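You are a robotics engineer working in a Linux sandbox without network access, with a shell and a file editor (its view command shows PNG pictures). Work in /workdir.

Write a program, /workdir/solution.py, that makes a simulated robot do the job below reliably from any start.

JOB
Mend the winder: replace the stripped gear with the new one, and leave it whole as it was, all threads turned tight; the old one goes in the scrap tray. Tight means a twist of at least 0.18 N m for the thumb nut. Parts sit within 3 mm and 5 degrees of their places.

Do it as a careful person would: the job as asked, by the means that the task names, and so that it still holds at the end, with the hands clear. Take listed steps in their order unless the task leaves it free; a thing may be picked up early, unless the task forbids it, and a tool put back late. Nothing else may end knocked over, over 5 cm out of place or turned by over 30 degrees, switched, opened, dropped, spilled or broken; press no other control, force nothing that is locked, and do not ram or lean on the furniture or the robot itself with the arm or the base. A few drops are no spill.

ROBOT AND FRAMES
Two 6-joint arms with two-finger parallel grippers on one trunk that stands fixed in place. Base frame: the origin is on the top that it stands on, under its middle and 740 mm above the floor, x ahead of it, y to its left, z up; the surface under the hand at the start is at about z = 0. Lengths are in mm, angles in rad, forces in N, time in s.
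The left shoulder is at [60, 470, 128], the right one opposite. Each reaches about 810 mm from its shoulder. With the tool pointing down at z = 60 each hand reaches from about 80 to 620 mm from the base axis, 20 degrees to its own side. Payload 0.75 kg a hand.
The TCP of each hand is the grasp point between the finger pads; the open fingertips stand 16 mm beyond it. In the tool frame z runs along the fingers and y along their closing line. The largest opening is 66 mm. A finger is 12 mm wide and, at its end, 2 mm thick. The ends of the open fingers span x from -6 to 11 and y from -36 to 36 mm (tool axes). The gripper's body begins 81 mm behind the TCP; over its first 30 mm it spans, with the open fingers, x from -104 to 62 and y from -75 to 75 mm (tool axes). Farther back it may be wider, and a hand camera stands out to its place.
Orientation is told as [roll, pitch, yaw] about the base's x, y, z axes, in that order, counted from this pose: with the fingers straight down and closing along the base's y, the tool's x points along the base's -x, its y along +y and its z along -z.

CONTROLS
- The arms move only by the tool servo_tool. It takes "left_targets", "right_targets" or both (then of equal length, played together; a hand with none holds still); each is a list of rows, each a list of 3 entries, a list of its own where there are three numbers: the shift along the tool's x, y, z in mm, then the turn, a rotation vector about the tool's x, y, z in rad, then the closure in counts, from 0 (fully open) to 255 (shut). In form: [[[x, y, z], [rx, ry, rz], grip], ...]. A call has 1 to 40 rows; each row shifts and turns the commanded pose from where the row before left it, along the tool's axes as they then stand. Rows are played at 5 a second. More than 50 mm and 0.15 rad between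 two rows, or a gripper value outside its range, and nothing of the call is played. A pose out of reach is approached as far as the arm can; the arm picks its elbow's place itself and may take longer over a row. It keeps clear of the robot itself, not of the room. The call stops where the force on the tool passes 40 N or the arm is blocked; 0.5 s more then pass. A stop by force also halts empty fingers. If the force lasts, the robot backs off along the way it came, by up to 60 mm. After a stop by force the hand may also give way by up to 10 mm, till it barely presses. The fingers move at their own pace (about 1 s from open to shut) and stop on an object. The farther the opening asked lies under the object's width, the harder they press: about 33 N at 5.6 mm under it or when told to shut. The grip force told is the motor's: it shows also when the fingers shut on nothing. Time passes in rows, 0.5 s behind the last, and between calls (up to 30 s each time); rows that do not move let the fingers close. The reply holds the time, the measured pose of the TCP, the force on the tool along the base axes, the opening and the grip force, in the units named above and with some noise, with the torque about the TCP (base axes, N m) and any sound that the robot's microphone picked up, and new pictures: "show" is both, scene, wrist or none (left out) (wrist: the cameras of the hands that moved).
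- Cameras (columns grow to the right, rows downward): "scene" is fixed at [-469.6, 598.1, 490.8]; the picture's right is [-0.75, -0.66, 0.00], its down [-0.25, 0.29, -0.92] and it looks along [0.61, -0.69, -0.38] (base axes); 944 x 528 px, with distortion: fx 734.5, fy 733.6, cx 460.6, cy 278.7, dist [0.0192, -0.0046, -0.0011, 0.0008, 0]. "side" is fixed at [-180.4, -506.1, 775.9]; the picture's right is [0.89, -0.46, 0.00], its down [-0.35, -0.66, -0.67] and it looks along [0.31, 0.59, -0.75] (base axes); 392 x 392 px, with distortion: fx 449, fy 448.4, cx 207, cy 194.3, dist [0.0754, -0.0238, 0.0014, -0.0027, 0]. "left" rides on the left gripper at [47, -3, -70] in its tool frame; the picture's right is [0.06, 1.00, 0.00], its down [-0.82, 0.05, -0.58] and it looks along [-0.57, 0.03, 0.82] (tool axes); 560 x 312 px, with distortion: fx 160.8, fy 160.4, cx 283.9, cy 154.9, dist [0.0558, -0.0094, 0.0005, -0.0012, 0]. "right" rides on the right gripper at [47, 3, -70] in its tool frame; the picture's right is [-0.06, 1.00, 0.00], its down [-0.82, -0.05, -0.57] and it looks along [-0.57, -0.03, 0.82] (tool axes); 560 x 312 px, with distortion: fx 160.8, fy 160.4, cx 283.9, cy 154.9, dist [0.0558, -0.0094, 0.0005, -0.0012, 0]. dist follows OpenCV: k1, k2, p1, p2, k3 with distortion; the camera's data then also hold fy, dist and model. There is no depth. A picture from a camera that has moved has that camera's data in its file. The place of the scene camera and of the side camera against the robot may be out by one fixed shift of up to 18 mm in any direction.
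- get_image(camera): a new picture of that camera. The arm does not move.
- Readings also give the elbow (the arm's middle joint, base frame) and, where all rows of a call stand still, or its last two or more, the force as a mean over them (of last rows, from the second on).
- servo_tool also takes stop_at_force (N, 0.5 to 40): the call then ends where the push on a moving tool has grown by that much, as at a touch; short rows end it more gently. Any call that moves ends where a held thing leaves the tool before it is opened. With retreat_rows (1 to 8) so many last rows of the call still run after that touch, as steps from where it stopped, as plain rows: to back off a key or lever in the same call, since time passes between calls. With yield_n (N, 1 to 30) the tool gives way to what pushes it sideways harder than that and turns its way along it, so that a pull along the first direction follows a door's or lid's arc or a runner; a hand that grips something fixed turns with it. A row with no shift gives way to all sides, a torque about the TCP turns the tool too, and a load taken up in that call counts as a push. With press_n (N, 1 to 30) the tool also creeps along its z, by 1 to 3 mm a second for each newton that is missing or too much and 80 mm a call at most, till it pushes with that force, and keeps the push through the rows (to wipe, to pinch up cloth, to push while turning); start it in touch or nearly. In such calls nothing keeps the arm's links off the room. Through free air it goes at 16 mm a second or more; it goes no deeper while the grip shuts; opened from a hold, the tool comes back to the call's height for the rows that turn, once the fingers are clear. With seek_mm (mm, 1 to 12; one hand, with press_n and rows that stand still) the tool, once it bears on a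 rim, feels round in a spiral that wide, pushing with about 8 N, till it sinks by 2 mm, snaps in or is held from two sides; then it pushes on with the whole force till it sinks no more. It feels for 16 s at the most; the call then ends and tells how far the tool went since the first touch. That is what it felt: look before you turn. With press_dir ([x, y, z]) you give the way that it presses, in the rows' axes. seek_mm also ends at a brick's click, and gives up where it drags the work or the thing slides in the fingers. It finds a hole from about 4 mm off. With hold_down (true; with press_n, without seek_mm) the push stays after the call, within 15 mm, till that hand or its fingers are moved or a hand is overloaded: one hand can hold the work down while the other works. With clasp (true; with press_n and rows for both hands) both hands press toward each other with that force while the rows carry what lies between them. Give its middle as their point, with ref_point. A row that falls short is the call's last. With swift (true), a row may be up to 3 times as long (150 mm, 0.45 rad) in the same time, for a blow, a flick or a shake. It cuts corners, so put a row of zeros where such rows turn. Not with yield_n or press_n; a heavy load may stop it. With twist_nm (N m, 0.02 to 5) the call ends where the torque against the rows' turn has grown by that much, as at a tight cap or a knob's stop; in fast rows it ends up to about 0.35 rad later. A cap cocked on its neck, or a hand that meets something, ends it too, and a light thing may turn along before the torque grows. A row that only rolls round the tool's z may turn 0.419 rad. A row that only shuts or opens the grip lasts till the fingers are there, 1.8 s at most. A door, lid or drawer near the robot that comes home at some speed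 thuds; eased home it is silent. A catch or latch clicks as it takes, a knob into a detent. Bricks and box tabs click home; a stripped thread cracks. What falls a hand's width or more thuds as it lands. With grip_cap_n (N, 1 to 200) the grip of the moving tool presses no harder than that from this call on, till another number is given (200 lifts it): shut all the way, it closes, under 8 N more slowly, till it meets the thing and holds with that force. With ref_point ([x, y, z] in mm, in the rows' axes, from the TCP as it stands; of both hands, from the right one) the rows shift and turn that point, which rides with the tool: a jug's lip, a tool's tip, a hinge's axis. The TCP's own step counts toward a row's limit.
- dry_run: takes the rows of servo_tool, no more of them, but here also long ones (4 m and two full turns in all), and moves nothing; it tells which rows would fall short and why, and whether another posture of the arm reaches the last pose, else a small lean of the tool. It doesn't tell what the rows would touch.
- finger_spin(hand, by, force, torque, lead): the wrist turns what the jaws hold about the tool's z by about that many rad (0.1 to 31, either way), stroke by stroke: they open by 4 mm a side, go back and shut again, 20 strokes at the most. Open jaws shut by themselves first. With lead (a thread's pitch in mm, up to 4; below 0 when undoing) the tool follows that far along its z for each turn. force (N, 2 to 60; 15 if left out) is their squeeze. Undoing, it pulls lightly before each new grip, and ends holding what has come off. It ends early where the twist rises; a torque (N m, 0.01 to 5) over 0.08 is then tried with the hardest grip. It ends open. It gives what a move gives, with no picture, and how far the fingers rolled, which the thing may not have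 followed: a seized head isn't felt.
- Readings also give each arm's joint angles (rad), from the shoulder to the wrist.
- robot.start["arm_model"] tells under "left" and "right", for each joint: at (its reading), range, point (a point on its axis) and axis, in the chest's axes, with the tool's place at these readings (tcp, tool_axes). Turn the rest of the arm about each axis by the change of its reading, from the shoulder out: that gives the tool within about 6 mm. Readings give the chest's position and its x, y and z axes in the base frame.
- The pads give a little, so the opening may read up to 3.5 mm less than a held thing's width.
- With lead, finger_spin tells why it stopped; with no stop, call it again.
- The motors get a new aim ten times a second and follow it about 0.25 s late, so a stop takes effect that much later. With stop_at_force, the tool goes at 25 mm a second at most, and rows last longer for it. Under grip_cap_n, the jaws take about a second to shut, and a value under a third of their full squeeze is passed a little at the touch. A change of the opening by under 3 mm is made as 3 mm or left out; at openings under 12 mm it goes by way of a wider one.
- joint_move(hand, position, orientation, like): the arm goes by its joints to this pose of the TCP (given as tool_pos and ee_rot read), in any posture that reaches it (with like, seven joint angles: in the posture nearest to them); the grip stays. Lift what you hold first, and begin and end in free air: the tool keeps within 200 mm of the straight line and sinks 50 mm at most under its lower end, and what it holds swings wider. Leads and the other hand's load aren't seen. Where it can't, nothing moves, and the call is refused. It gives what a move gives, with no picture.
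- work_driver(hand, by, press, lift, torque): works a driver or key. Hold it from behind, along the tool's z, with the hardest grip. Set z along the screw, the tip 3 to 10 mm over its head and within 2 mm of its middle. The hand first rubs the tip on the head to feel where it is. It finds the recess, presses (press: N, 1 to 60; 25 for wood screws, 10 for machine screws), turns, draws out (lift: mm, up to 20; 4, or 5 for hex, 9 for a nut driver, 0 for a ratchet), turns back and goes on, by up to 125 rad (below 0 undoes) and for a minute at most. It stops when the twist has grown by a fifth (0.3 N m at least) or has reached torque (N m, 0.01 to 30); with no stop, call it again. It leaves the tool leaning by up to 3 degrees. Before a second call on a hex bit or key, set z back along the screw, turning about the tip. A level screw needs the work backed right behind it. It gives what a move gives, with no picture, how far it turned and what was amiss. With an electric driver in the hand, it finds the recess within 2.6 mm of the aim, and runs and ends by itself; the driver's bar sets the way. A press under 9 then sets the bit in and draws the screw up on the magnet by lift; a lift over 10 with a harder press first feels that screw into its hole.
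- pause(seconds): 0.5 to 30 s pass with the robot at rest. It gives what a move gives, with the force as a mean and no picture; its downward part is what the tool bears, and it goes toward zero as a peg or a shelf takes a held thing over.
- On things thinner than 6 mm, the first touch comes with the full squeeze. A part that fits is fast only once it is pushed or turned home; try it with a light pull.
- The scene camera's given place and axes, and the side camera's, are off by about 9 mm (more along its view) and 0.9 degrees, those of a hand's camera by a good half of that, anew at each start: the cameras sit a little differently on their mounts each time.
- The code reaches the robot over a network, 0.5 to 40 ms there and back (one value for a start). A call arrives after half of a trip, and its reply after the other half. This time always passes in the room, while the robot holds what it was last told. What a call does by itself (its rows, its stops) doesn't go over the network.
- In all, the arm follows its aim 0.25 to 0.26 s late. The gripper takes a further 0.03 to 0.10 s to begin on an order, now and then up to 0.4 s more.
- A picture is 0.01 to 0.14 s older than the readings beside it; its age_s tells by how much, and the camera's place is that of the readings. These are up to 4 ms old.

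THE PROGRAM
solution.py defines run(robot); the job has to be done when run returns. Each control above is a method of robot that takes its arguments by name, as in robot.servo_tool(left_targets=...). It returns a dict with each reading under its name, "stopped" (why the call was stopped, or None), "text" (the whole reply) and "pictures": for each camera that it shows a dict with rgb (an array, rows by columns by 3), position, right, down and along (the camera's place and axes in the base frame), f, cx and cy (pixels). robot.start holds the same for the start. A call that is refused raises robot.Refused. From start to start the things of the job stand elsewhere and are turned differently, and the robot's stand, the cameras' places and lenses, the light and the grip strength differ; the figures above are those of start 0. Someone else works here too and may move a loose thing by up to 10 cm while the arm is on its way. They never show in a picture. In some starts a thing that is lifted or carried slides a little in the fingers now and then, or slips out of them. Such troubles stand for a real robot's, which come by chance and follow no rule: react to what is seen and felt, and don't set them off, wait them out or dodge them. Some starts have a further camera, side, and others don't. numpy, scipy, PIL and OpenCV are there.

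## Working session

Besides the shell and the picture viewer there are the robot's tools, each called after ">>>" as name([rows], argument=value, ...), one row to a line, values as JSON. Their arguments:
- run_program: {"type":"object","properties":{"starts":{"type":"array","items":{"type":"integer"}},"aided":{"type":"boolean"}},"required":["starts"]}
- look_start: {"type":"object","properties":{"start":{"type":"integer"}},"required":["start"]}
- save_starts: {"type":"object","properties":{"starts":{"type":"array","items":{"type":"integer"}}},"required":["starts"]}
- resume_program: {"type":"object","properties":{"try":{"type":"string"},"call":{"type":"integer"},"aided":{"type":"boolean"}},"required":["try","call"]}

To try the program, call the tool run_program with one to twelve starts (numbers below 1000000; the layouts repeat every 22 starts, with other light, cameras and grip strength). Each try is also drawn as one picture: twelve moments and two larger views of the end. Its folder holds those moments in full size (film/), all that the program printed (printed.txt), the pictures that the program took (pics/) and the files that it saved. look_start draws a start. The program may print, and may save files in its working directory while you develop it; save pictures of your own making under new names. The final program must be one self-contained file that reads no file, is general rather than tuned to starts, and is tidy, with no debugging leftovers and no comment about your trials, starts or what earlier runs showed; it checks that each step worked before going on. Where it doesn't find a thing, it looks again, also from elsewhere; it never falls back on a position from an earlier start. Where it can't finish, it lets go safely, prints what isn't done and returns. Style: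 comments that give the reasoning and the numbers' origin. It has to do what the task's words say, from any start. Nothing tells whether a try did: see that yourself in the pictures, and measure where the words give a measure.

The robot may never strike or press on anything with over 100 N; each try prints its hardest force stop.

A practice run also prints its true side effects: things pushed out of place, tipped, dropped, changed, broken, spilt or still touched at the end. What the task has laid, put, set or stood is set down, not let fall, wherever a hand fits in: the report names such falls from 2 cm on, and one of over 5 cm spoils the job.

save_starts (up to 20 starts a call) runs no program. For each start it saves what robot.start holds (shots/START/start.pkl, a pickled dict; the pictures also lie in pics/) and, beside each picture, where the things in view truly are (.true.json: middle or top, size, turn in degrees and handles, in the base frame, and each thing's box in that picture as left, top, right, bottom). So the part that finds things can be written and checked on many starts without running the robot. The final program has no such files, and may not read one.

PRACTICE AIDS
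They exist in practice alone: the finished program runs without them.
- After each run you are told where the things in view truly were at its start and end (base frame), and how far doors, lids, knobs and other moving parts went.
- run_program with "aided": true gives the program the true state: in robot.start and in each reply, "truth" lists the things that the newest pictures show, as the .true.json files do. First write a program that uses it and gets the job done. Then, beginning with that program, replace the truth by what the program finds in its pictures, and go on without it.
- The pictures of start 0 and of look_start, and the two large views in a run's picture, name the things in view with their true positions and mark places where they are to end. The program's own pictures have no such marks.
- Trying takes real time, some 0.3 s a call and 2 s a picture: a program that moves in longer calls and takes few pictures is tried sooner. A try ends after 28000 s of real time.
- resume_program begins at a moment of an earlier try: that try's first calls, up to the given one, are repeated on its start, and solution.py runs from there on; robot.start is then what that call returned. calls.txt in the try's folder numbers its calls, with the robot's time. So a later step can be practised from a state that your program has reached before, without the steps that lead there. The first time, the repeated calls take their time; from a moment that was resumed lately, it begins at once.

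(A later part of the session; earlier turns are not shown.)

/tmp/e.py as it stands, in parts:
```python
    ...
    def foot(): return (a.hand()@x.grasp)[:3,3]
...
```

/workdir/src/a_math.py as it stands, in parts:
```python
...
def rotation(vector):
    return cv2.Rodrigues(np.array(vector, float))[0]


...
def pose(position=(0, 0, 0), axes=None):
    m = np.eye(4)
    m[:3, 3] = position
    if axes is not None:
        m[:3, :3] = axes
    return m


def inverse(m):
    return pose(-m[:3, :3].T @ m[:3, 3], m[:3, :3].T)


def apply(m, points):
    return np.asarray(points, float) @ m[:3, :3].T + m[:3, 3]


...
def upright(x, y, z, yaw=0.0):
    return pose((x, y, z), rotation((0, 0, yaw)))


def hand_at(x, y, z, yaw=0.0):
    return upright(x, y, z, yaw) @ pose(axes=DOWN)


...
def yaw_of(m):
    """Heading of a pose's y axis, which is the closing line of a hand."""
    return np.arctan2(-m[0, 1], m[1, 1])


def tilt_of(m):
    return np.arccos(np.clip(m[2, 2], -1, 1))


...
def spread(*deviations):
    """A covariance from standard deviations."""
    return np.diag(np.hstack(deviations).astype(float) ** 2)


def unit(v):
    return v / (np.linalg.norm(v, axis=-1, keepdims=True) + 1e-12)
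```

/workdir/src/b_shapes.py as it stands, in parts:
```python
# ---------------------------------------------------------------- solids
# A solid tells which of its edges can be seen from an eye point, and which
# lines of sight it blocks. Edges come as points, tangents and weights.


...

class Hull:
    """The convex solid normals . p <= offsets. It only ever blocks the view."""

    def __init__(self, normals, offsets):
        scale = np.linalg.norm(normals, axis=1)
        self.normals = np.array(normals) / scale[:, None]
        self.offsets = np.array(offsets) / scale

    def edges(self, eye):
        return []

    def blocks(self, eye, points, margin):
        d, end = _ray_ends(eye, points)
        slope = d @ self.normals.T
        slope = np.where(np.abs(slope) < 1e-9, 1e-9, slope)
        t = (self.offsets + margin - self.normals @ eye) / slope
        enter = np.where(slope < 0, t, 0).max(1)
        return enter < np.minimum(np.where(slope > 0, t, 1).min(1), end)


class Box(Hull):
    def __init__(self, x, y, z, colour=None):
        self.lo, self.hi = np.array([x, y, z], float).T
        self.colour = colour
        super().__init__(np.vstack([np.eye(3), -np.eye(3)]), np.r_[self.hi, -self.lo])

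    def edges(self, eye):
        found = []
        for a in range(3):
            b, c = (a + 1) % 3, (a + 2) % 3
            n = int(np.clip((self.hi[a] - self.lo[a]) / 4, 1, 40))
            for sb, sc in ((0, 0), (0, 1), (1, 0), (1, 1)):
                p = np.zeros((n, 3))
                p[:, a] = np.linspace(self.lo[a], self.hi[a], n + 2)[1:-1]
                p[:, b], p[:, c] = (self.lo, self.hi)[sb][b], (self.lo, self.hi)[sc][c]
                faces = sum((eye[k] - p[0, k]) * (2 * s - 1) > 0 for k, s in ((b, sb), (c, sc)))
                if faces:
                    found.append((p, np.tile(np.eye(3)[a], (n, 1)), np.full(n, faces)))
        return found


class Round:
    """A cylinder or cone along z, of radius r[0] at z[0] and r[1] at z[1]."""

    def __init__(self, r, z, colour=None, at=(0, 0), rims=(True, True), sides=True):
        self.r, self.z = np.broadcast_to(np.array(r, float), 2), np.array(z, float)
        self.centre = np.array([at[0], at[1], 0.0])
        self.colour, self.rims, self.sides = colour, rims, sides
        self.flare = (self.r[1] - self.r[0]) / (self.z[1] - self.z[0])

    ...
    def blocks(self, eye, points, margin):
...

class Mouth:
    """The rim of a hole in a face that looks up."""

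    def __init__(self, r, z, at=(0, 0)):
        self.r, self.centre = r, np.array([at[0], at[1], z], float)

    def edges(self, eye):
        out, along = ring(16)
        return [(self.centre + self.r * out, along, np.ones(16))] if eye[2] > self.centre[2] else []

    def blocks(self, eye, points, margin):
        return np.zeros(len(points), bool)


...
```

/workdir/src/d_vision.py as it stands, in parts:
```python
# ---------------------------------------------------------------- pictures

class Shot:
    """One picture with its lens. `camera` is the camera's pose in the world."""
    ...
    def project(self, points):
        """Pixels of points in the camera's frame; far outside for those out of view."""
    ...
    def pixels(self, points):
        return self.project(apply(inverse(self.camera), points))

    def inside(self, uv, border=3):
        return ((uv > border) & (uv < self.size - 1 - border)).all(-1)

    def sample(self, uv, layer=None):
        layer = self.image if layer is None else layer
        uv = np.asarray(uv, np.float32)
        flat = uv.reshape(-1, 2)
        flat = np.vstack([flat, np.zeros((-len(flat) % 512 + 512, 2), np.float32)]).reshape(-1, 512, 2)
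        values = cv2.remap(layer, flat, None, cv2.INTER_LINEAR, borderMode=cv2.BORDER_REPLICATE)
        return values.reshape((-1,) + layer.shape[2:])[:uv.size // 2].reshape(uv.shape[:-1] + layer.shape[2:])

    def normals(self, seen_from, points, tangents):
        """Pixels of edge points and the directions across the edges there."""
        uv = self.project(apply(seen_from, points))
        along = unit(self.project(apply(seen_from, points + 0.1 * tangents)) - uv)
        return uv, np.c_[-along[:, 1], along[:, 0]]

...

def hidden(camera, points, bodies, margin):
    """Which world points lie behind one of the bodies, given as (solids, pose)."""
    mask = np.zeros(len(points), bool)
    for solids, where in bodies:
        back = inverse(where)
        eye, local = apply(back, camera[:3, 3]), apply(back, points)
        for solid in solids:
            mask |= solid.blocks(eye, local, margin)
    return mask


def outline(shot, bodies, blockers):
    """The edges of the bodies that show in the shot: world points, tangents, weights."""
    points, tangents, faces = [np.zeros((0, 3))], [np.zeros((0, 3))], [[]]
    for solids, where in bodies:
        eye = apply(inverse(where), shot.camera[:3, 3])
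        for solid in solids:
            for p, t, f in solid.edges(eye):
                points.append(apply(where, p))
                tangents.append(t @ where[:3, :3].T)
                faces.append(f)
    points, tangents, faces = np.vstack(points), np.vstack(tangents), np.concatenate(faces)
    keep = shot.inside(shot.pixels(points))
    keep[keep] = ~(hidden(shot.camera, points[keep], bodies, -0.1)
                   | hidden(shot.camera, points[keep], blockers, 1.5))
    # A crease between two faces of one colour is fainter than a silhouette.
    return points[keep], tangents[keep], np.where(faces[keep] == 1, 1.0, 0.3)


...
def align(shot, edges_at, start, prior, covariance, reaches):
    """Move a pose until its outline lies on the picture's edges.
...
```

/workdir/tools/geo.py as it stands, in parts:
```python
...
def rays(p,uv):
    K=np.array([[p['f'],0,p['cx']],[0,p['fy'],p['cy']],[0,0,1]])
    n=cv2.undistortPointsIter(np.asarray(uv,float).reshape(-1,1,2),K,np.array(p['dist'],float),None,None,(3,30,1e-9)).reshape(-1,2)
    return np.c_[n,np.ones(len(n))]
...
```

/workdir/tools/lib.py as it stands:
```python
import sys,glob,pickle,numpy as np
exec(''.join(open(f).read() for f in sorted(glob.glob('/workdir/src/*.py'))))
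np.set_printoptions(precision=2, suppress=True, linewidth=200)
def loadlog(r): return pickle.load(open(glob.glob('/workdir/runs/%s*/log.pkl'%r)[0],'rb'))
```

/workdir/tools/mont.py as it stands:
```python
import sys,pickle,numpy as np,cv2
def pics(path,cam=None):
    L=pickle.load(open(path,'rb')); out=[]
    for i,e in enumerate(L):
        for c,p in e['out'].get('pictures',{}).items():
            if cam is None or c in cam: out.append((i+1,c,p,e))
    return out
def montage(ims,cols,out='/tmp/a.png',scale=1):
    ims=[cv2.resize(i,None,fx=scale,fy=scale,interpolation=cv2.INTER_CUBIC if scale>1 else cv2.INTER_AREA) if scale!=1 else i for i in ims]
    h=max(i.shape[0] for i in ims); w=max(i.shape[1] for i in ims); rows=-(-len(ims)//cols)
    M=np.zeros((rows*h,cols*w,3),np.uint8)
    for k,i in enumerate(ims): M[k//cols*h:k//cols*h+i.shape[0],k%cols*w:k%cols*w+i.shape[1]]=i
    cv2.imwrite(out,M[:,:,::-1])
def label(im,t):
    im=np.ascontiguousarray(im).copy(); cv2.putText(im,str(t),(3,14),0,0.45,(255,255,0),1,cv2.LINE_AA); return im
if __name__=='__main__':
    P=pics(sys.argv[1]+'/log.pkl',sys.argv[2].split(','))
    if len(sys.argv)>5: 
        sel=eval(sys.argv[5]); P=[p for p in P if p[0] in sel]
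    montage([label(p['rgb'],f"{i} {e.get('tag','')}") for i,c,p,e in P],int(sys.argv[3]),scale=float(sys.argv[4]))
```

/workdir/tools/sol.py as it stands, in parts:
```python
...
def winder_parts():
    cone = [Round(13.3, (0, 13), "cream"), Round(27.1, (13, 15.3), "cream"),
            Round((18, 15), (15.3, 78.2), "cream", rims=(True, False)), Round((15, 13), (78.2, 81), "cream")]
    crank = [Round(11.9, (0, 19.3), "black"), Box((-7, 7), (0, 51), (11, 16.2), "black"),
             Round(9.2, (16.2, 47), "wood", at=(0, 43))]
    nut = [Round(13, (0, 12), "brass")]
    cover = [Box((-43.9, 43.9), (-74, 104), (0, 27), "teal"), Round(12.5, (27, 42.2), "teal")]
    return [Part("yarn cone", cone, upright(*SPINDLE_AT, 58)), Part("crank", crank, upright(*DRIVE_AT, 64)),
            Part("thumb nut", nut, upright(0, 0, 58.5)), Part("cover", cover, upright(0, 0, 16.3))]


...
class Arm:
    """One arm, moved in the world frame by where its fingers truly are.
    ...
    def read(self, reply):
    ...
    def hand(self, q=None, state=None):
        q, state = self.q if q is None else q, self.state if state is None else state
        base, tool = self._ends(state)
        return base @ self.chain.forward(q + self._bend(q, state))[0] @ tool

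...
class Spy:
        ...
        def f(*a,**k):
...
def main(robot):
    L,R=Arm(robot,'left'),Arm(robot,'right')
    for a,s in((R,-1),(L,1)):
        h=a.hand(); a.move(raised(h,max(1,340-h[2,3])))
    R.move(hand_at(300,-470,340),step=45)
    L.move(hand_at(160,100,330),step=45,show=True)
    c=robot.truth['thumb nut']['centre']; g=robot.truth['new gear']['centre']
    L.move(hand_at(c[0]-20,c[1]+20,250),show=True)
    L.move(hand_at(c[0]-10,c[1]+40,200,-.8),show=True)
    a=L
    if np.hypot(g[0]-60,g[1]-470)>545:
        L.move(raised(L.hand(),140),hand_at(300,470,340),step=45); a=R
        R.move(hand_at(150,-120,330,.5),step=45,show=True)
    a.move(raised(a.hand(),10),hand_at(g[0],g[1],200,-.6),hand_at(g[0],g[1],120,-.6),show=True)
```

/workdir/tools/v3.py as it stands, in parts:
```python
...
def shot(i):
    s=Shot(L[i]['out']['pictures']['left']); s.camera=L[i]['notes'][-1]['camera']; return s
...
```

```bash
cd /workdir; cp -r src /tmp/src_old
python3 - <<'E'
p='src/a_math.py'; s=open(p).read()
s=s.replace('''def unit(v):
    return v / (np.linalg.norm(v, axis=-1, keepdims=True) + 1e-12)
''','''def carried(covariance, m):
    """From a pose's covariance in its own axes, that of pose @ m."""
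    r = m[:3, :3].T
    change = np.block([[r, r @ np.cross(np.eye(3), m[:3, 3]).T], [np.zeros((3, 3)), r]])
    return change @ covariance @ change.T


def unit(v):
    return v / (np.linalg.norm(v, axis=-1, keepdims=True) + 1e-12)


def ramp(value, low, high):
    return np.clip((value - low) / (high - low), 0, 1)


def apart(a, b):
    """Distance between two poses as seen from above."""
    return np.hypot(*(a[:2, 3] - b[:2, 3]))


def backed(hand, distance):
    """A hand's pose drawn back along its fingers."""
    return hand @ pose((0, 0, -distance))

''').rstrip('\n')+'\n\n\n'
open(p,'w').write(s)
p='src/b_shapes.py'; s=open(p).read()
s=s.replace('''# A solid tells which of its edges can be seen from an eye point, and which
# lines of sight it blocks. Edges come as points, tangents and weights.
''','''# A solid tells which of its edges can be seen from an eye point (as points,
# tangents and the number of faces seen there), which lines of sight it blocks,
# and how far points are from it. Its cloud is a set of points on its surface.

SPACING = 14  # of a cloud; close enough that no rod fits through with the clearance kept
''')
s=s.replace('''    """The convex solid normals . p <= offsets. It only ever blocks the view."""

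''','''    """The convex solid normals . p <= offsets. It only ever blocks the view."""

    colour = None

''')
s=s.replace('''                    found.append((p, np.tile(np.eye(3)[a], (n, 1)), np.full(n, faces)))
        return found
''','''                    found.append((p, np.tile(np.eye(3)[a], (n, 1)), np.full(n, faces)))
        return found

    def distance(self, points):
        return _outside(np.maximum(self.lo - points, points - self.hi))

    def cloud(self):
        grid = np.stack(np.meshgrid(*map(_spaced, self.lo, self.hi)), -1).reshape(-1, 3)
        return grid[self.distance(grid) > -0.01]
''')
s=s.replace('''class Hull:''','''def _outside(excess):
    """Signed distance, from how far a point lies beyond each pair of faces."""
    return np.linalg.norm(np.maximum(excess, 0), axis=-1) + np.minimum(excess.max(-1), 0)


def _spaced(low, high):
    return np.linspace(low, high, int((high - low) / SPACING) + 2)


class Hull:''')
s=s[:s.index('class Mouth:')]
s=s.rstrip('\n')+'''

    def distance(self, points):
        p = points - self.centre
        radial = np.hypot(p[..., 0], p[..., 1]) - np.interp(p[..., 2], self.z, self.r)
        return _outside(np.stack([radial, np.abs(p[..., 2] - self.z.mean()) - np.diff(self.z) / 2], -1))

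    def cloud(self):
        return np.vstack([self.centre + np.interp(z, self.z, self.r) * ring(12)[0] + [0, 0, z]
                          for z in _spaced(*self.z)])


class Teeth(Round):
    """The disc of a gear with 20 teeth of module 2.5, and a gap on its x axis."""

    PITCH = 2 * np.pi / 20

    def __init__(self, z, colour):
        super().__init__(24.5, z, colour)  # about half of the ring of teeth is filled

    def edges(self, eye):
        z = self.z[int(eye[2] > self.z.mean())]
        out, along = ring(40)
        points, tangents = [22 * out[::2]], [along[::2]]
        for side in (-1, 1):
            for r, half_width, taper in ((23.8, 2.15, 0.15), (26, 1.5, 0.4)):
                points.append(r * out[1::2] + side * half_width * along[1::2])
                tangents.append(unit(out[1::2] - side * taper * along[1::2]))
        return [(np.vstack(points) + [0, 0, z], np.vstack(tangents), np.ones(100))]


class Mouth(Round):
    """The rim of a hole in a face that looks up."""

    def __init__(self, r, z, at=(0, 0)):
        super().__init__(r, (z - 0.1, z), at=at, rims=(False, True), sides=False)

    def edges(self, eye):
        return [(p, t, np.ones(len(p))) for p, t, _ in super().edges(eye) if eye[2] > self.z[1]]


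def ring(n):
    """Outward and tangent directions at n points round the z axis."""
    a = np.arange(n) * 2 * np.pi / n
    return np.c_[np.cos(a), np.sin(a), 0 * a], np.c_[-np.sin(a), np.cos(a), 0 * a]


def hidden(camera, points, bodies, margin):
    """Which points lie behind one of the bodies, each given as (solids, pose)."""
    mask = np.zeros(len(points), bool)
    for solids, where in bodies:
        back = inverse(where)
        eye, local = apply(back, camera[:3, 3]), apply(back, points)
        for solid in solids:
            mask |= solid.blocks(eye, local, margin)
    return mask


def clearance(points, bodies):
    """The distance from each point to the nearest of the bodies."""
    nearest = np.full(points.shape[:-1], np.inf)
    for solids, where in bodies:
        local = apply(inverse(where), points)
        for solid in solids:
            nearest = np.minimum(nearest, solid.distance(local))
    return nearest


'''
open(p,'w').write(s)
E
cat > src/c_parts.py <<'E'
# ---------------------------------------------------------------- the things
# Sizes are in mm, measured in the hand camera's pictures. The world frame stands
# on the table under the winder's stud, with y towards the crank.

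DRIVE_AT, SPINDLE_AT, GUIDE_AT = (0, 60), (0, -45), (28.5, -108)
PLATE_TOP, STUD_TOP, DRIVE_TOP, SPINDLE_TOP = 16, 68, 76, 70
TRAY_FLOOR = 4
THREAD_PITCH = 1.25


class Thing:
    """Something on the table. `pose` is None while its place is not known.

    `solids` is what the camera sees, `bulk` what the hand must keep away from.
    The first solid has the colour by which the thing is looked for. `rests` are
    the ways it can lie on a level floor, and it looks alike after a turn by `period`.
    """

    def __init__(self, name, solids, bulk=None, period=2 * np.pi):
        self.name, self.solids, self.period = name, solids, period
        self.bulk = bulk or [solid for solid in solids if solid.colour]
        self.colour = solids[0].colour
        self.cloud = np.vstack([solid.cloud() for solid in solids if solid.colour])
        self.middle = np.vstack([solid.cloud() for solid in solids if solid.colour == self.colour]).mean(0)
        self.radius = np.linalg.norm(self.cloud - self.middle, axis=1).max()
        self.rests = [np.eye(4)]
        self.pose = self.last_seen = None
        self.landmark = False  # whether it is known well enough to tell where a camera is

    def lying(self, turn):
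        """Its pose on the floor when turned by this rotation vector."""
        axes = rotation(turn)
        return pose((0, 0, -(self.cloud @ axes.T)[:, 2].min()), axes)


class Part(Thing):
    """A part of the winder. Its frame lies at its foot, on the axis by which it is fitted.

    Its foot meets the end of its shaft at the height `entry`. It is gripped where
    it is `width` thick, with the fingertips `tips` above its foot.
    """

    def __init__(self, name, solids, home, entry, width, tips, period=2 * np.pi):
        super().__init__(name, solids, period=period)
        self.home, self.entry, self.width, self.tips = home, entry, width, tips
        self.opening = width + 16
        self.grip_yaws = np.radians(np.arange(-180, 180, 15))

    def grips(self):
        """Poses of the hand in the part's frame. The middle of the pads is 2 mm off the TCP."""
        return [hand_at(0, 0, self.tips + 16, yaw) @ pose((-2, 0, 0)) for yaw in self.grip_yaws]

    def on_shaft(self, where):
        return apart(where, self.home) < 4 and where[2, 3] < self.entry + 2 and tilt_of(where) < 0.2


def make_frame():
    """The winder without its loose parts: plate, shafts, stud and yarn guide."""
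    plate = Box((-57.5, 57.5), (-124.5, 124.5), (0, 14.5), "wood")
    axles = [Round(6.85, (27, DRIVE_TOP), at=DRIVE_AT, rims=(False, True)),
             Round(6.85, (27, SPINDLE_TOP), at=SPINDLE_AT, rims=(False, True)),
             Round(4, (27, 57), rims=(False, False)), Round(3, (57, STUD_TOP), rims=(False, True))]
    gears = [Round(36, (PLATE_TOP, 27), at=DRIVE_AT), Round(21, (PLATE_TOP, 27), at=SPINDLE_AT)]
    guide = Round(8, (PLATE_TOP, 142), at=GUIDE_AT)  # as thick as the eye on its top
    return Thing("winder", [plate] + axles, [plate, guide] + axles + gears)


def make_cone():
    solids = [Round((18, 15), (15.3, 78.2), "white", rims=(True, False)), Round((15, 13), (78.2, 81), "white"),
              Round(27.1, (13, 15.3), "white"), Round(13.3, (0, 13), "white")]
    cone = Part("yarn cone", solids, upright(*SPINDLE_AT, 58), SPINDLE_TOP, 31.5, 54, period=0)
    cone.opening = 52
    return cone


def make_crank():
    solids = [Round(11.9, (0, 19.3), "black"), Box((-7, 7), (0, 51), (11, 16.2), "black"),
              Round(9.2, (16.2, 47), "wood", at=(0, 43))]
    crank = Part("crank", solids, upright(*DRIVE_AT, 64), DRIVE_TOP, 23.8, 4.5)
    crank.grip_yaws = np.radians([-105, -90, -75, 75, 90, 105])  # across its arm
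    crank.rests = [crank.lying((-0.28, 0, 0))]  # it cannot stand on its hub, but leans on its arm
    return crank


def make_nut():
    solids = [Round(13.2, (0, 11.8), "yellow"), Mouth(3.4, 11.8)]
    nut = Part("thumb nut", solids, upright(0, 0, 58.4), STUD_TOP, 26.4, 3.5, period=0)
    nut.opening = 40
    return nut


def make_cover():
    solids = [Box((-43.95, 43.95), (-74, 104), (0, 27.2), "teal"), Round(13.3, (27.2, 42.1), "teal"),
              Mouth(4.2, 42.1), Mouth(8.3, 27.2, DRIVE_AT), Mouth(8.3, 27.2, SPINDLE_AT)]
    return Part("cover", solids, upright(0, 0, 16.3), DRIVE_TOP, 26.6, 30.5)


def make_gear(name, colour):
    solids = [Teeth((0, 9), colour), Round(11, (9, 21.5), colour), Mouth(4.2, 21.5)]
    return Part(name, solids, upright(0, 0, 18), STUD_TOP, 22, 12.5, period=Teeth.PITCH)


def make_tray():
    walls = [Box((s * 48.5 - 1.5, s * 48.5 + 1.5), (-60, 60), (0, 22)) for s in (-1, 1)]
    walls += [Box((-50, 50), (s * 58.5 - 1.5, s * 58.5 + 1.5), (0, 22)) for s in (-1, 1)]
    floor = Box((-50, 50), (-60, 60), (0, TRAY_FLOOR))
    return Thing("scrap tray", [Box((-49, 49), (-59, 59), (0, 22), "red")], walls + [floor], np.pi)


def make_leaflet():
    """An A3 sheet on a stand, known by its picture of the winder. Its x runs up the sheet."""
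    solids = [Box((24, 76), (-145, -40), (0.1, 0.2), "teal"), Box((16, 85), (-175, -27), (0, 0.1), "wood"),
              Box((0, 297), (-210, 210), (-2, 0))]
    leaflet = Thing("leaflet", solids, [Box((0, 297), (-210, 210), (-110, 0))])
    leaflet.rests = [pose(axes=rotation((0, -np.radians(62), 0)))]
    return leaflet


def robot_bodies(base):
    """The trunk with its leaning pole, and the feet of the arms; `base` is the base frame's pose."""
    feet = [Round(55, (0, 50)), Round(45, (50, 120))]
    for y in (-470, 470):
        feet += [Round(105, (0, 20), at=(60, y)), Round(65, (20, 180), at=(60, y))]
    pole = pose((0, 0, 100), rotation((0, -0.38, 0)))
    return [(feet, base), ([Round(25, (0, 500))], base @ pole)]


def finger_solids(width):
    """The fingers and their knuckles in the tool frame, at this opening."""
    solids = []
    for s in (-1, 1):
        inner, far = ([0, -s, -0.1], -width / 2 - 1.6), ([-1, 0, 0.363], 6.7)
        finger = [inner, far, ([0, s, 0.44], width / 2 + 8.9), ([1, 0, 0.197], 12.2), ([0, 0, 1], 16)]
        knuckle = [inner, far, ([1, 0, 0], 16), ([0, 0, 1], -18)]
        solids += [Hull(*zip(*finger)), Hull(*zip(*knuckle))]
    return solids


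def finger_edges(width):
    """The fingers' edges as the hand camera sees them: points and tangents in the tool frame."""
    points, tangents = [], []
    for s in (-1, 1):
        half = s * width / 2
        for tip, way, lengths in (((9, half + 1.87 * s, 16), (0.197, 0.44 * s, -1), np.linspace(2, 34, 12)),
                                  ((-0.9, half, 16), (-0.363, 0.1 * s, -1), np.linspace(2, 50, 14)),
                                  ((0, half, 16), (1, 0, 0), np.linspace(1, 6, 3))):
            points.append(tip + np.outer(lengths, way))
            tangents.append(np.tile(way, (len(lengths), 1)))
    return np.vstack(points), np.vstack(tangents)


def finger_cloud(width):
    """Points on the fingers in the tool frame. They widen from the tip as in finger_edges."""
    points = []
    for up in (0, 6, 14, 24, 36, 50, 65, 81):
        inner, outer = width / 2 + 0.1 * up, width / 2 + min(2 + 0.44 * up, 33)
        for x in np.linspace(min(-6, -0.9 - 0.363 * up), 9 + 0.197 * up, 2 + up // 20):
            points += [(x, s * y, 16 - up) for s in (-1, 1) for y in (inner, outer)]
    return np.array(points)


# The gripper's body as the robot's description gives it, and the camera that stands out from it.
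HAND_CLOUD = np.vstack([Box((-104, 62), (-75, 75), (-111, -81)).cloud(),
                        Box((35, 68), (-22, 22), (-81, -60)).cloud(),
                        Round(50, (-200, -125)).cloud()])


E
python3 - <<'E'
p='/workdir/src/d_vision.py'; s=open(p).read()
a=s.index('def hidden('); b=s.index('def outline(')
s=s[:a]+s[b:]
s=s.replace('''    def inside(self, uv, border=3):''','''    def rays(self):
        """The direction in the world of each pixel's line of sight."""
        uv = np.stack(np.meshgrid(*map(np.arange, self.size)), -1).astype(float)
        flat = cv2.undistortPoints(((uv - self.centre) / self.focal).reshape(-1, 1, 2), np.eye(3), self.dist)
        return unit(np.dstack([flat.reshape(uv.shape), np.ones(uv.shape[:2])])) @ self.camera[:3, :3].T

    def on_plane(self, rays, height):
        """Where lines of sight come down to this height."""
        eye = self.camera[:3, 3]
        return eye + rays * ((height - eye[2]) / np.minimum(rays[..., 2:], -1e-3))

    def inside(self, uv, border=3):''')
s=s.rstrip('\n')+'''


def align_thing(shot, thing, start, covariance, blockers, reaches=(4, 2.5, 1.5, 1.5)):
    """Align a thing's outline. Teeth look alike, so a gear is tried at three turns."""
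    turns = (0, -thing.period / 3, thing.period / 3) if thing.period == Teeth.PITCH else (0,)
    fits = [align(shot, lambda where: outline(shot, [(thing.solids, where)], blockers),
                  start @ upright(0, 0, 0, turn), start @ upright(0, 0, 0, turn), covariance, reaches)
            for turn in turns]
    return max(fits, key=lambda fit: fit.match)


'''
open(p,'w').write(s)
E
cat > src/f_look.py <<'E'
# ---------------------------------------------------------------- finding things


def find_mount(shot, nominal, width):
    """The camera's true place on the hand, from the outline of the fingers."""
    back = inverse(nominal)
    points, tangents = finger_edges(width)
    points, tangents = apply(back, points), tangents @ back[:3, :3].T
    shot.camera = np.eye(4)
    grey = np.log(cv2.GaussianBlur(shot.image.mean(2), (0, 0), 1.5) + 10)
    across = shot.normals(np.eye(4), points, tangents)[1]
    a = np.arange(-11, 11.1, 1.0)
    shifts = np.stack(np.meshgrid(a, a, 2 * a), -1).reshape(-1, 3)
    uv = shot.project(points + shifts[:, None])
    contrast = np.minimum(np.abs(shot.sample(uv + 2 * across, grey) - shot.sample(uv - 2 * across, grey)), 0.6)
    fit = align(shot, lambda m: (apply(m, points), tangents, np.ones(len(points))),
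                pose(shifts[contrast.sum(1).argmax()]), np.eye(4), spread([4, 4, 7], [0.006] * 3), (4, 3, 2, 1.5))
    return nominal @ inverse(fit.pose), fit.match


def colour_layers(image, table):
    """How much each pixel has of each colour, from 0 to 1.

    Colours are told by their log ratio to the grey table nearby, which takes out
    the light and the camera's cast. `table` marks pixels that may well show it.
    """
    logs = np.log(cv2.GaussianBlur(image, (0, 0), 0.6) + 8)
    grey = np.median(logs[table], axis=0)
    for tolerance in (0.3, 0.12, 0.08):
        off = logs - grey
        plain = table & (np.abs(off.mean(2)) < tolerance) & (np.ptp(off, axis=2) < 0.08)
        weight = plain.astype(np.float32)[..., None] + 1e-4
        sums = cv2.blur(cv2.blur(np.dstack([np.where(plain[..., None], logs, grey) * weight, weight]), (71, 71)), (71, 71))
        grey = sums[..., :3] / sums[..., 3:]
    r, g, b = np.moveaxis(logs - grey, 2, 0)
    light, vivid = (r + g + b) / 3, ramp(np.abs(r - g) + np.abs(g - b), 0.25, 0.4)
    red = ramp(r - g, 0.5, 0.7)
    yellow = ramp(g - b, 0.6, 0.8) * (1 - red)
    cream = ramp(r - b, 0.05, 0.11) * ramp(light, -0.35, -0.2)
    return {"red": red, "yellow": yellow, "teal": ramp(g - r, 0.12, 0.3) * ramp(b - r, 0.1, 0.25),
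            "wood": ramp(r - b, 0.25, 0.45) * (1 - red) * (1 - yellow),
            "black": ramp(-light, 0.45, 0.7) * (1 - vivid),
            "white": np.maximum(ramp(light, 0.05, 0.13), cream) * (1 - vivid)}


class View:
    """A shot prepared for finding things by the colour and shape of their patch.

    `covers` are bodies whose pixels tell nothing; `others` are the remaining known ones.
    """

    def __init__(self, shot, covers, others):
        self.shot, self.covers, self.others = shot, covers, others
        self.rays = shot.rays()
        self.ground = shot.on_plane(self.rays, 0)
        self.open = (np.linalg.norm(self.ground - shot.camera[:3, 3], axis=2) < 900) & ~self.behind(covers)
        table = self.open & ~self.behind(others)
        self.layers = colour_layers(shot.image, table if table.sum() > 500 else np.ones_like(table))

    def behind(self, bodies):
        """The pixels that show these bodies, with a margin for their doubtful place."""
        coarse = self.ground[1::3, 1::3]
        mask = hidden(self.shot.camera, coarse.reshape(-1, 3), bodies, 3).reshape(coarse.shape[:2])
        return cv2.resize(mask.astype(np.float32), tuple(map(int, self.shot.size))) > 0

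    def share_seen(self, thing, where):
        points = apply(where, thing.cloud)
        inside = self.shot.inside(self.shot.pixels(points))
        return (inside & ~hidden(self.shot.camera, points, self.covers, 0)).mean()

    def overlap(self, thing, direction, distance, usable):
        """A function of the thing's pose: intersection over union of its patches with the picture's."""
        window = usable & (self.rays @ direction > np.cos(np.arctan(1.5 * thing.radius / distance)))
        stride = int(np.sqrt(window.sum() / 1500)) + 1
        window[np.arange(len(window)) % stride > 0] = False
        window[:, np.arange(window.shape[1]) % stride > 0] = False
        ends = self.shot.camera[:3, 3] + 2000 * self.rays[window]
        solids = [solid for solid in thing.solids if solid.colour]
        shown = {solid.colour: self.layers[solid.colour][window] for solid in solids}

        def score(where):
            back = inverse(where)
            eye, local = apply(back, self.shot.camera[:3, 3]), apply(back, ends)
            top = np.full(len(ends), -1)
            for k in np.argsort([solid.top for solid in solids]):
                top[solids[k].blocks(eye, local, 0)] = k
            colours = np.array([solid.colour for solid in solids] + [""])[top]
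            both = sum(layer[colours == colour].sum() for colour, layer in shown.items())
            return both / ((top >= 0).sum() + sum(layer.sum() for layer in shown.values()) - both + 1e-6)
        return score

    def guesses(self, thing, usable, floors):
        """For each patch of the thing's colour and about its size: its overlap and poses to begin from."""
        patches = (self.layers[thing.colour] * usable > 0.5).astype(np.uint8)
        patches = cv2.morphologyEx(patches, cv2.MORPH_CLOSE, np.ones((3, 3), np.uint8))
        count, labels, stats, _ = cv2.connectedComponentsWithStats(patches)
        yaws = np.arange(0, 2 * np.pi, np.pi / 12)
        for label in 1 + np.argsort(-stats[1:count, cv2.CC_STAT_AREA])[:8]:
            direction = unit(self.rays[labels == label].mean(0))
            distance = np.linalg.norm(self.shot.on_plane(direction, 0) - self.shot.camera[:3, 3])
            if stats[label, cv2.CC_STAT_AREA] < 0.15 * (self.shot.focal[0] * thing.radius / distance) ** 2:
                continue
            starts = []
            for rest in thing.rests:
                middle = apply(rest, thing.middle)
                spins = yaws if thing.period > Teeth.PITCH or 0.1 < tilt_of(rest) < 3 else [0]
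                for floor, point in floors(lambda height: self.shot.on_plane(direction, height + middle[2])):
                    starts += [(upright(*point[:2], floor, yaw), pose((*-middle[:2], 0)) @ rest) for yaw in spins]
            if starts:
                yield self.overlap(thing, direction, distance, usable), starts

    def find(self, thing, floors):
        """Poses at which the thing may lie, the best first, each with its overlap."""
        colours = {solid.colour for solid in thing.solids if solid.colour}
        alike = [([s for s in solids if s.colour in colours], where) for solids, where in self.others]
        found = []
        for score, starts in self.guesses(thing, self.open & ~self.behind(alike), floors):
            starts.sort(key=lambda start: -score(start[0] @ start[1]))
            if score(starts[0][0] @ starts[0][1]) > 0.25:
                found += [climb(score, *start, thing.radius) for start in starts[:3]]
        found = [(value, where) for value, where in found if self.share_seen(thing, where) > 0.55]
        return sorted(found, key=lambda pair: -pair[0])


def climb(score, place, rest, radius):
    """Shift and turn a place on the floor while the score of place @ rest grows."""
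    best = score(place @ rest)
    for step in radius * np.array([0.2, 0.1, 0.05, 0.025]):
        moves = [upright(s * step * x, s * step * y, 0, s * step * turn / radius)
                 for x, y, turn in np.eye(3) for s in (-1, 1)]
        for _ in range(8):
            values = [score(place @ move @ rest) for move in moves]
            if max(values) <= best + 1e-4:
                break
            best, place = max(values), place @ moves[np.argmax(values)]
    return best, place @ rest


E
python3 - <<'E'
p='/workdir/src/b_shapes.py'; s=open(p).read()
s=s.replace("        self.colour = colour\n        super().__init__(np.vstack","        self.colour, self.top = colour, self.hi[2]\n        super().__init__(np.vstack")
s=s.replace("self.colour, self.rims, self.sides = colour, rims, sides","self.colour, self.top, self.rims, self.sides = colour, z[1], rims, sides")
open(p,'w').write(s)
E
cat > tools/f1.py <<'E'
from lib import *
from mont import montage,label
import time
class Rb: pass
def draw(im,shot,bodies,col):
    p,t,w=outline(shot,bodies,[])
    for u in shot.pixels(p): cv2.circle(im,(int(u[0]),int(u[1])),0,col,1)
ims=[]
for s in (1,3,4,10,17,19,21):
    L=pickle.load(open(f'/workdir/runs/015_start{s}/log.pkl','rb')); rb=Rb(); rb.start=L[0]['out']
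    T={}
    for e in L:
        for t in e['out'].get('truth',[]): T[t['name']]=t
    a=Arm(rb,'left'); a.mount,m=find_mount(Shot(rb.start['pictures']['left']),a.mount,66)
    parts=[make_cover(),make_nut(),make_crank(),make_cone()]; fr=make_frame()
    def shifted(so,m):
        import copy; so=copy.deepcopy(so)
        if isinstance(so,Box): return Box(*np.c_[so.lo+m[:3,3],so.hi+m[:3,3]],so.colour)
        return Round(so.r,so.z+m[2,3],so.colour,at=so.centre[:2]+m[:2,3])
    whole=Thing('w',[shifted(so,p.home) for p in parts for so in p.solids if so.colour]+[fr.solids[0]])
    for i in(4,5,6):
        a.read(L[i]['out']); shot=Shot(L[i]['out']['pictures']['left']); shot.camera=a.hand()@a.mount
        covers=[(finger_solids(66),a.hand())]+robot_bodies(np.eye(4)); t0=time.time(); others=[]
        im=shot.image.astype(np.uint8).copy(); txt=f'{s} {i}'
        for th,name in((whole,'thumb nut'),(make_leaflet(),'leaflet'),(make_tray(),'scrap tray'),(make_gear('g','white'),'new gear')):
            v=View(shot,covers,others); r=v.find(th,lambda f:[(0,f(0))])
            txt+=f' | {name[:7]}'
            if r:
                txt+=' %.2f %s %.0f'%(r[0][0],(r[0][1][:2,3]-T[name]['centre'][:2]).round(),np.degrees(yaw_of(r[0][1])))+' 2nd %.2f'%max([0]+[x for x,w in r if apart(w,r[0][1])>40])
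                if r[0][0]>.45: draw(im,shot,[(th.solids,r[0][1])],(0,255,0)); covers=covers+[(th.bulk,r[0][1])]
        print(txt,'%.1fs'%(time.time()-t0)); ims.append(label(im,f'{s} {i}'))
        if i==5: 
            Ls=v.layers; col=dict(red=(255,0,0),yellow=(255,255,0),teal=(0,200,200),wood=(200,120,50),black=(0,0,160),white=(255,255,255))
            ims.append(sum(Ls[k][...,None]*np.array(c) for k,c in col.items()).clip(0,255).astype(np.uint8))
montage(ims,4,scale=.85)
E
cd tools; python3 f1.py
```

```text
1 4 | thumb n 0.51 [-8.  4.] 3 2nd 0.00 | leaflet 0.48 [-116.   19.] -4 2nd 0.00 | scrap t 0.84 [-11.  -1.] 6 2nd 0.00 | new gea 0.72 [ 6. -6.] -0 2nd 0.00 0.9s
1 5 | thumb n 0.62 [-2. -3.] 4 2nd 0.00 | leaflet 0.59 [-115.   17.] -1 2nd 0.00 | scrap t 0.90 [-24.  -5.] 5 2nd 0.00 | new gea 1.0s
1 6 | thumb n 0.68 [ 1. -3.] 4 2nd 0.33 | leaflet | scrap t | new gea 0.81 [  9. -17.] -0 2nd 0.69 0.8s
3 4 | thumb n 0.54 [-8. -7.] -0 2nd 0.00 | leaflet 0.57 [-109.  -12.] 2 2nd 0.00 | scrap t 0.95 [ -3. -11.] 179 2nd 0.00 | new gea 0.76 [-10.  -7.] -0 2nd 0.32 0.8s
3 5 | thumb n 0.59 [-7. -3.] -0 2nd 0.00 | leaflet 0.59 [-101.   -7.] 1 2nd 0.00 | scrap t 0.92 [-7. -9.] -2 2nd 0.00 | new gea 0.36 [676.  33.] -0 2nd 0.00 0.9s
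3 6 | thumb n 0.52 [-7. -4.] -1 2nd 0.29 | leaflet 0.34 [-103.   24.] 147 2nd 0.31 | scrap t | new gea 0.40 [203. -11.] -0 2nd 0.38 0.9s
4 4 | thumb n | leaflet 0.40 [-117.   43.] -1 2nd 0.00 | scrap t 0.98 [-47.  33.] 4 2nd 0.00 | new gea 0.54 [-52. 271.] -0 2nd 0.53 0.6s
4 5 | thumb n 0.67 [-12.  12.] 5 2nd 0.00 | leaflet 0.62 [-118.   28.] 6 2nd 0.00 | scrap t 0.96 [-42.  14.] 0 2nd 0.00 | new gea 0.73 [18. 22.] -0 2nd 0.00 1.0s
4 6 | thumb n 0.58 [-7.  8.] 5 2nd 0.32 | leaflet 0.55 [-117.   32.] 6 2nd 0.00 | scrap t | new gea 0.72 [17. 21.] -0 2nd 0.34 0.8s
10 4 | thumb n 0.52 [-13. -19.] 1 2nd 0.00 | leaflet 0.51 [-119.  -19.] 4 2nd 0.00 | scrap t 0.85 [-18. -28.] 3 2nd 0.00 | new gea 0.88 [-16. -20.] -0 2nd 0.46 0.9s
10 5 | thumb n 0.60 [ -7. -15.] 4 2nd 0.00 | leaflet 0.63 [-115.  -17.] 5 2nd 0.00 | scrap t 0.88 [-18. -30.] 4 2nd 0.00 | new gea 0.9s
10 6 | thumb n | leaflet 0.36 [-109.  -11.] 3 2nd 0.00 | scrap t | new gea 0.56 [ 177. -207.] -0 2nd 0.56 0.7s
17 4 | thumb n 0.55 [-14. -20.] -1 2nd 0.00 | leaflet 0.51 [-106.   11.] -21 2nd 0.00 | scrap t 0.88 [ -8. -39.] 0 2nd 0.00 | new gea 0.83 [-16. -22.] -0 2nd 0.00 0.9s
17 5 | thumb n 0.68 [-10. -16.] 1 2nd 0.00 | leaflet 0.62 [-103.   15.] -19 2nd 0.29 | scrap t 0.85 [-11. -30.] 6 2nd 0.00 | new gea 0.9s
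17 6 | thumb n 0.60 [ -9. -11.] -1 2nd 0.30 | leaflet 0.66 [-99.  18.] -19 2nd 0.00 | scrap t | new gea 0.80 [-14. -24.] -0 2nd 0.58 0.9s
19 4 | thumb n 0.52 [-8.  1.] -1 2nd 0.00 | leaflet | scrap t 0.93 [-2.  0.] -1 2nd 0.00 | new gea 0.84 [-9.  0.] -0 2nd 0.58 0.8s
19 5 | thumb n 0.69 [-8. -0.] 1 2nd 0.00 | leaflet | scrap t 0.88 [-11.  -4.] 1 2nd 0.00 | new gea 0.83 [-7. -8.] -0 2nd 0.40 0.9s
19 6 | thumb n 0.58 [-4. -1.] 1 2nd 0.00 | leaflet 0.52 [-108.   18.] -13 2nd 0.00 | scrap t | new gea 0.41 [ 407. -358.] -0 2nd 0.36 0.9s
21 4 | thumb n 0.52 [-0.  4.] 2 2nd 0.00 | leaflet 0.56 [-97.  30.] -8 2nd 0.00 | scrap t 0.93 [-13.   7.] 3 2nd 0.00 | new gea 0.86 [ 1. -4.] -0 2nd 0.43 0.9s
21 5 | thumb n 0.71 [0. 1.] 4 2nd 0.00 | leaflet 0.64 [-99.  24.] -7 2nd 0.00 | scrap t 0.94 [-16.   1.] 6 2nd 0.00 | new gea 0.9s
21 6 | thumb n 0.59 [2. 2.] 3 2nd 0.00 | leaflet 0.66 [-96.  26.] -7 2nd 0.27 | scrap t | new gea 0.82 [ 1. -8.] -0 2nd 0.38 0.9s
```

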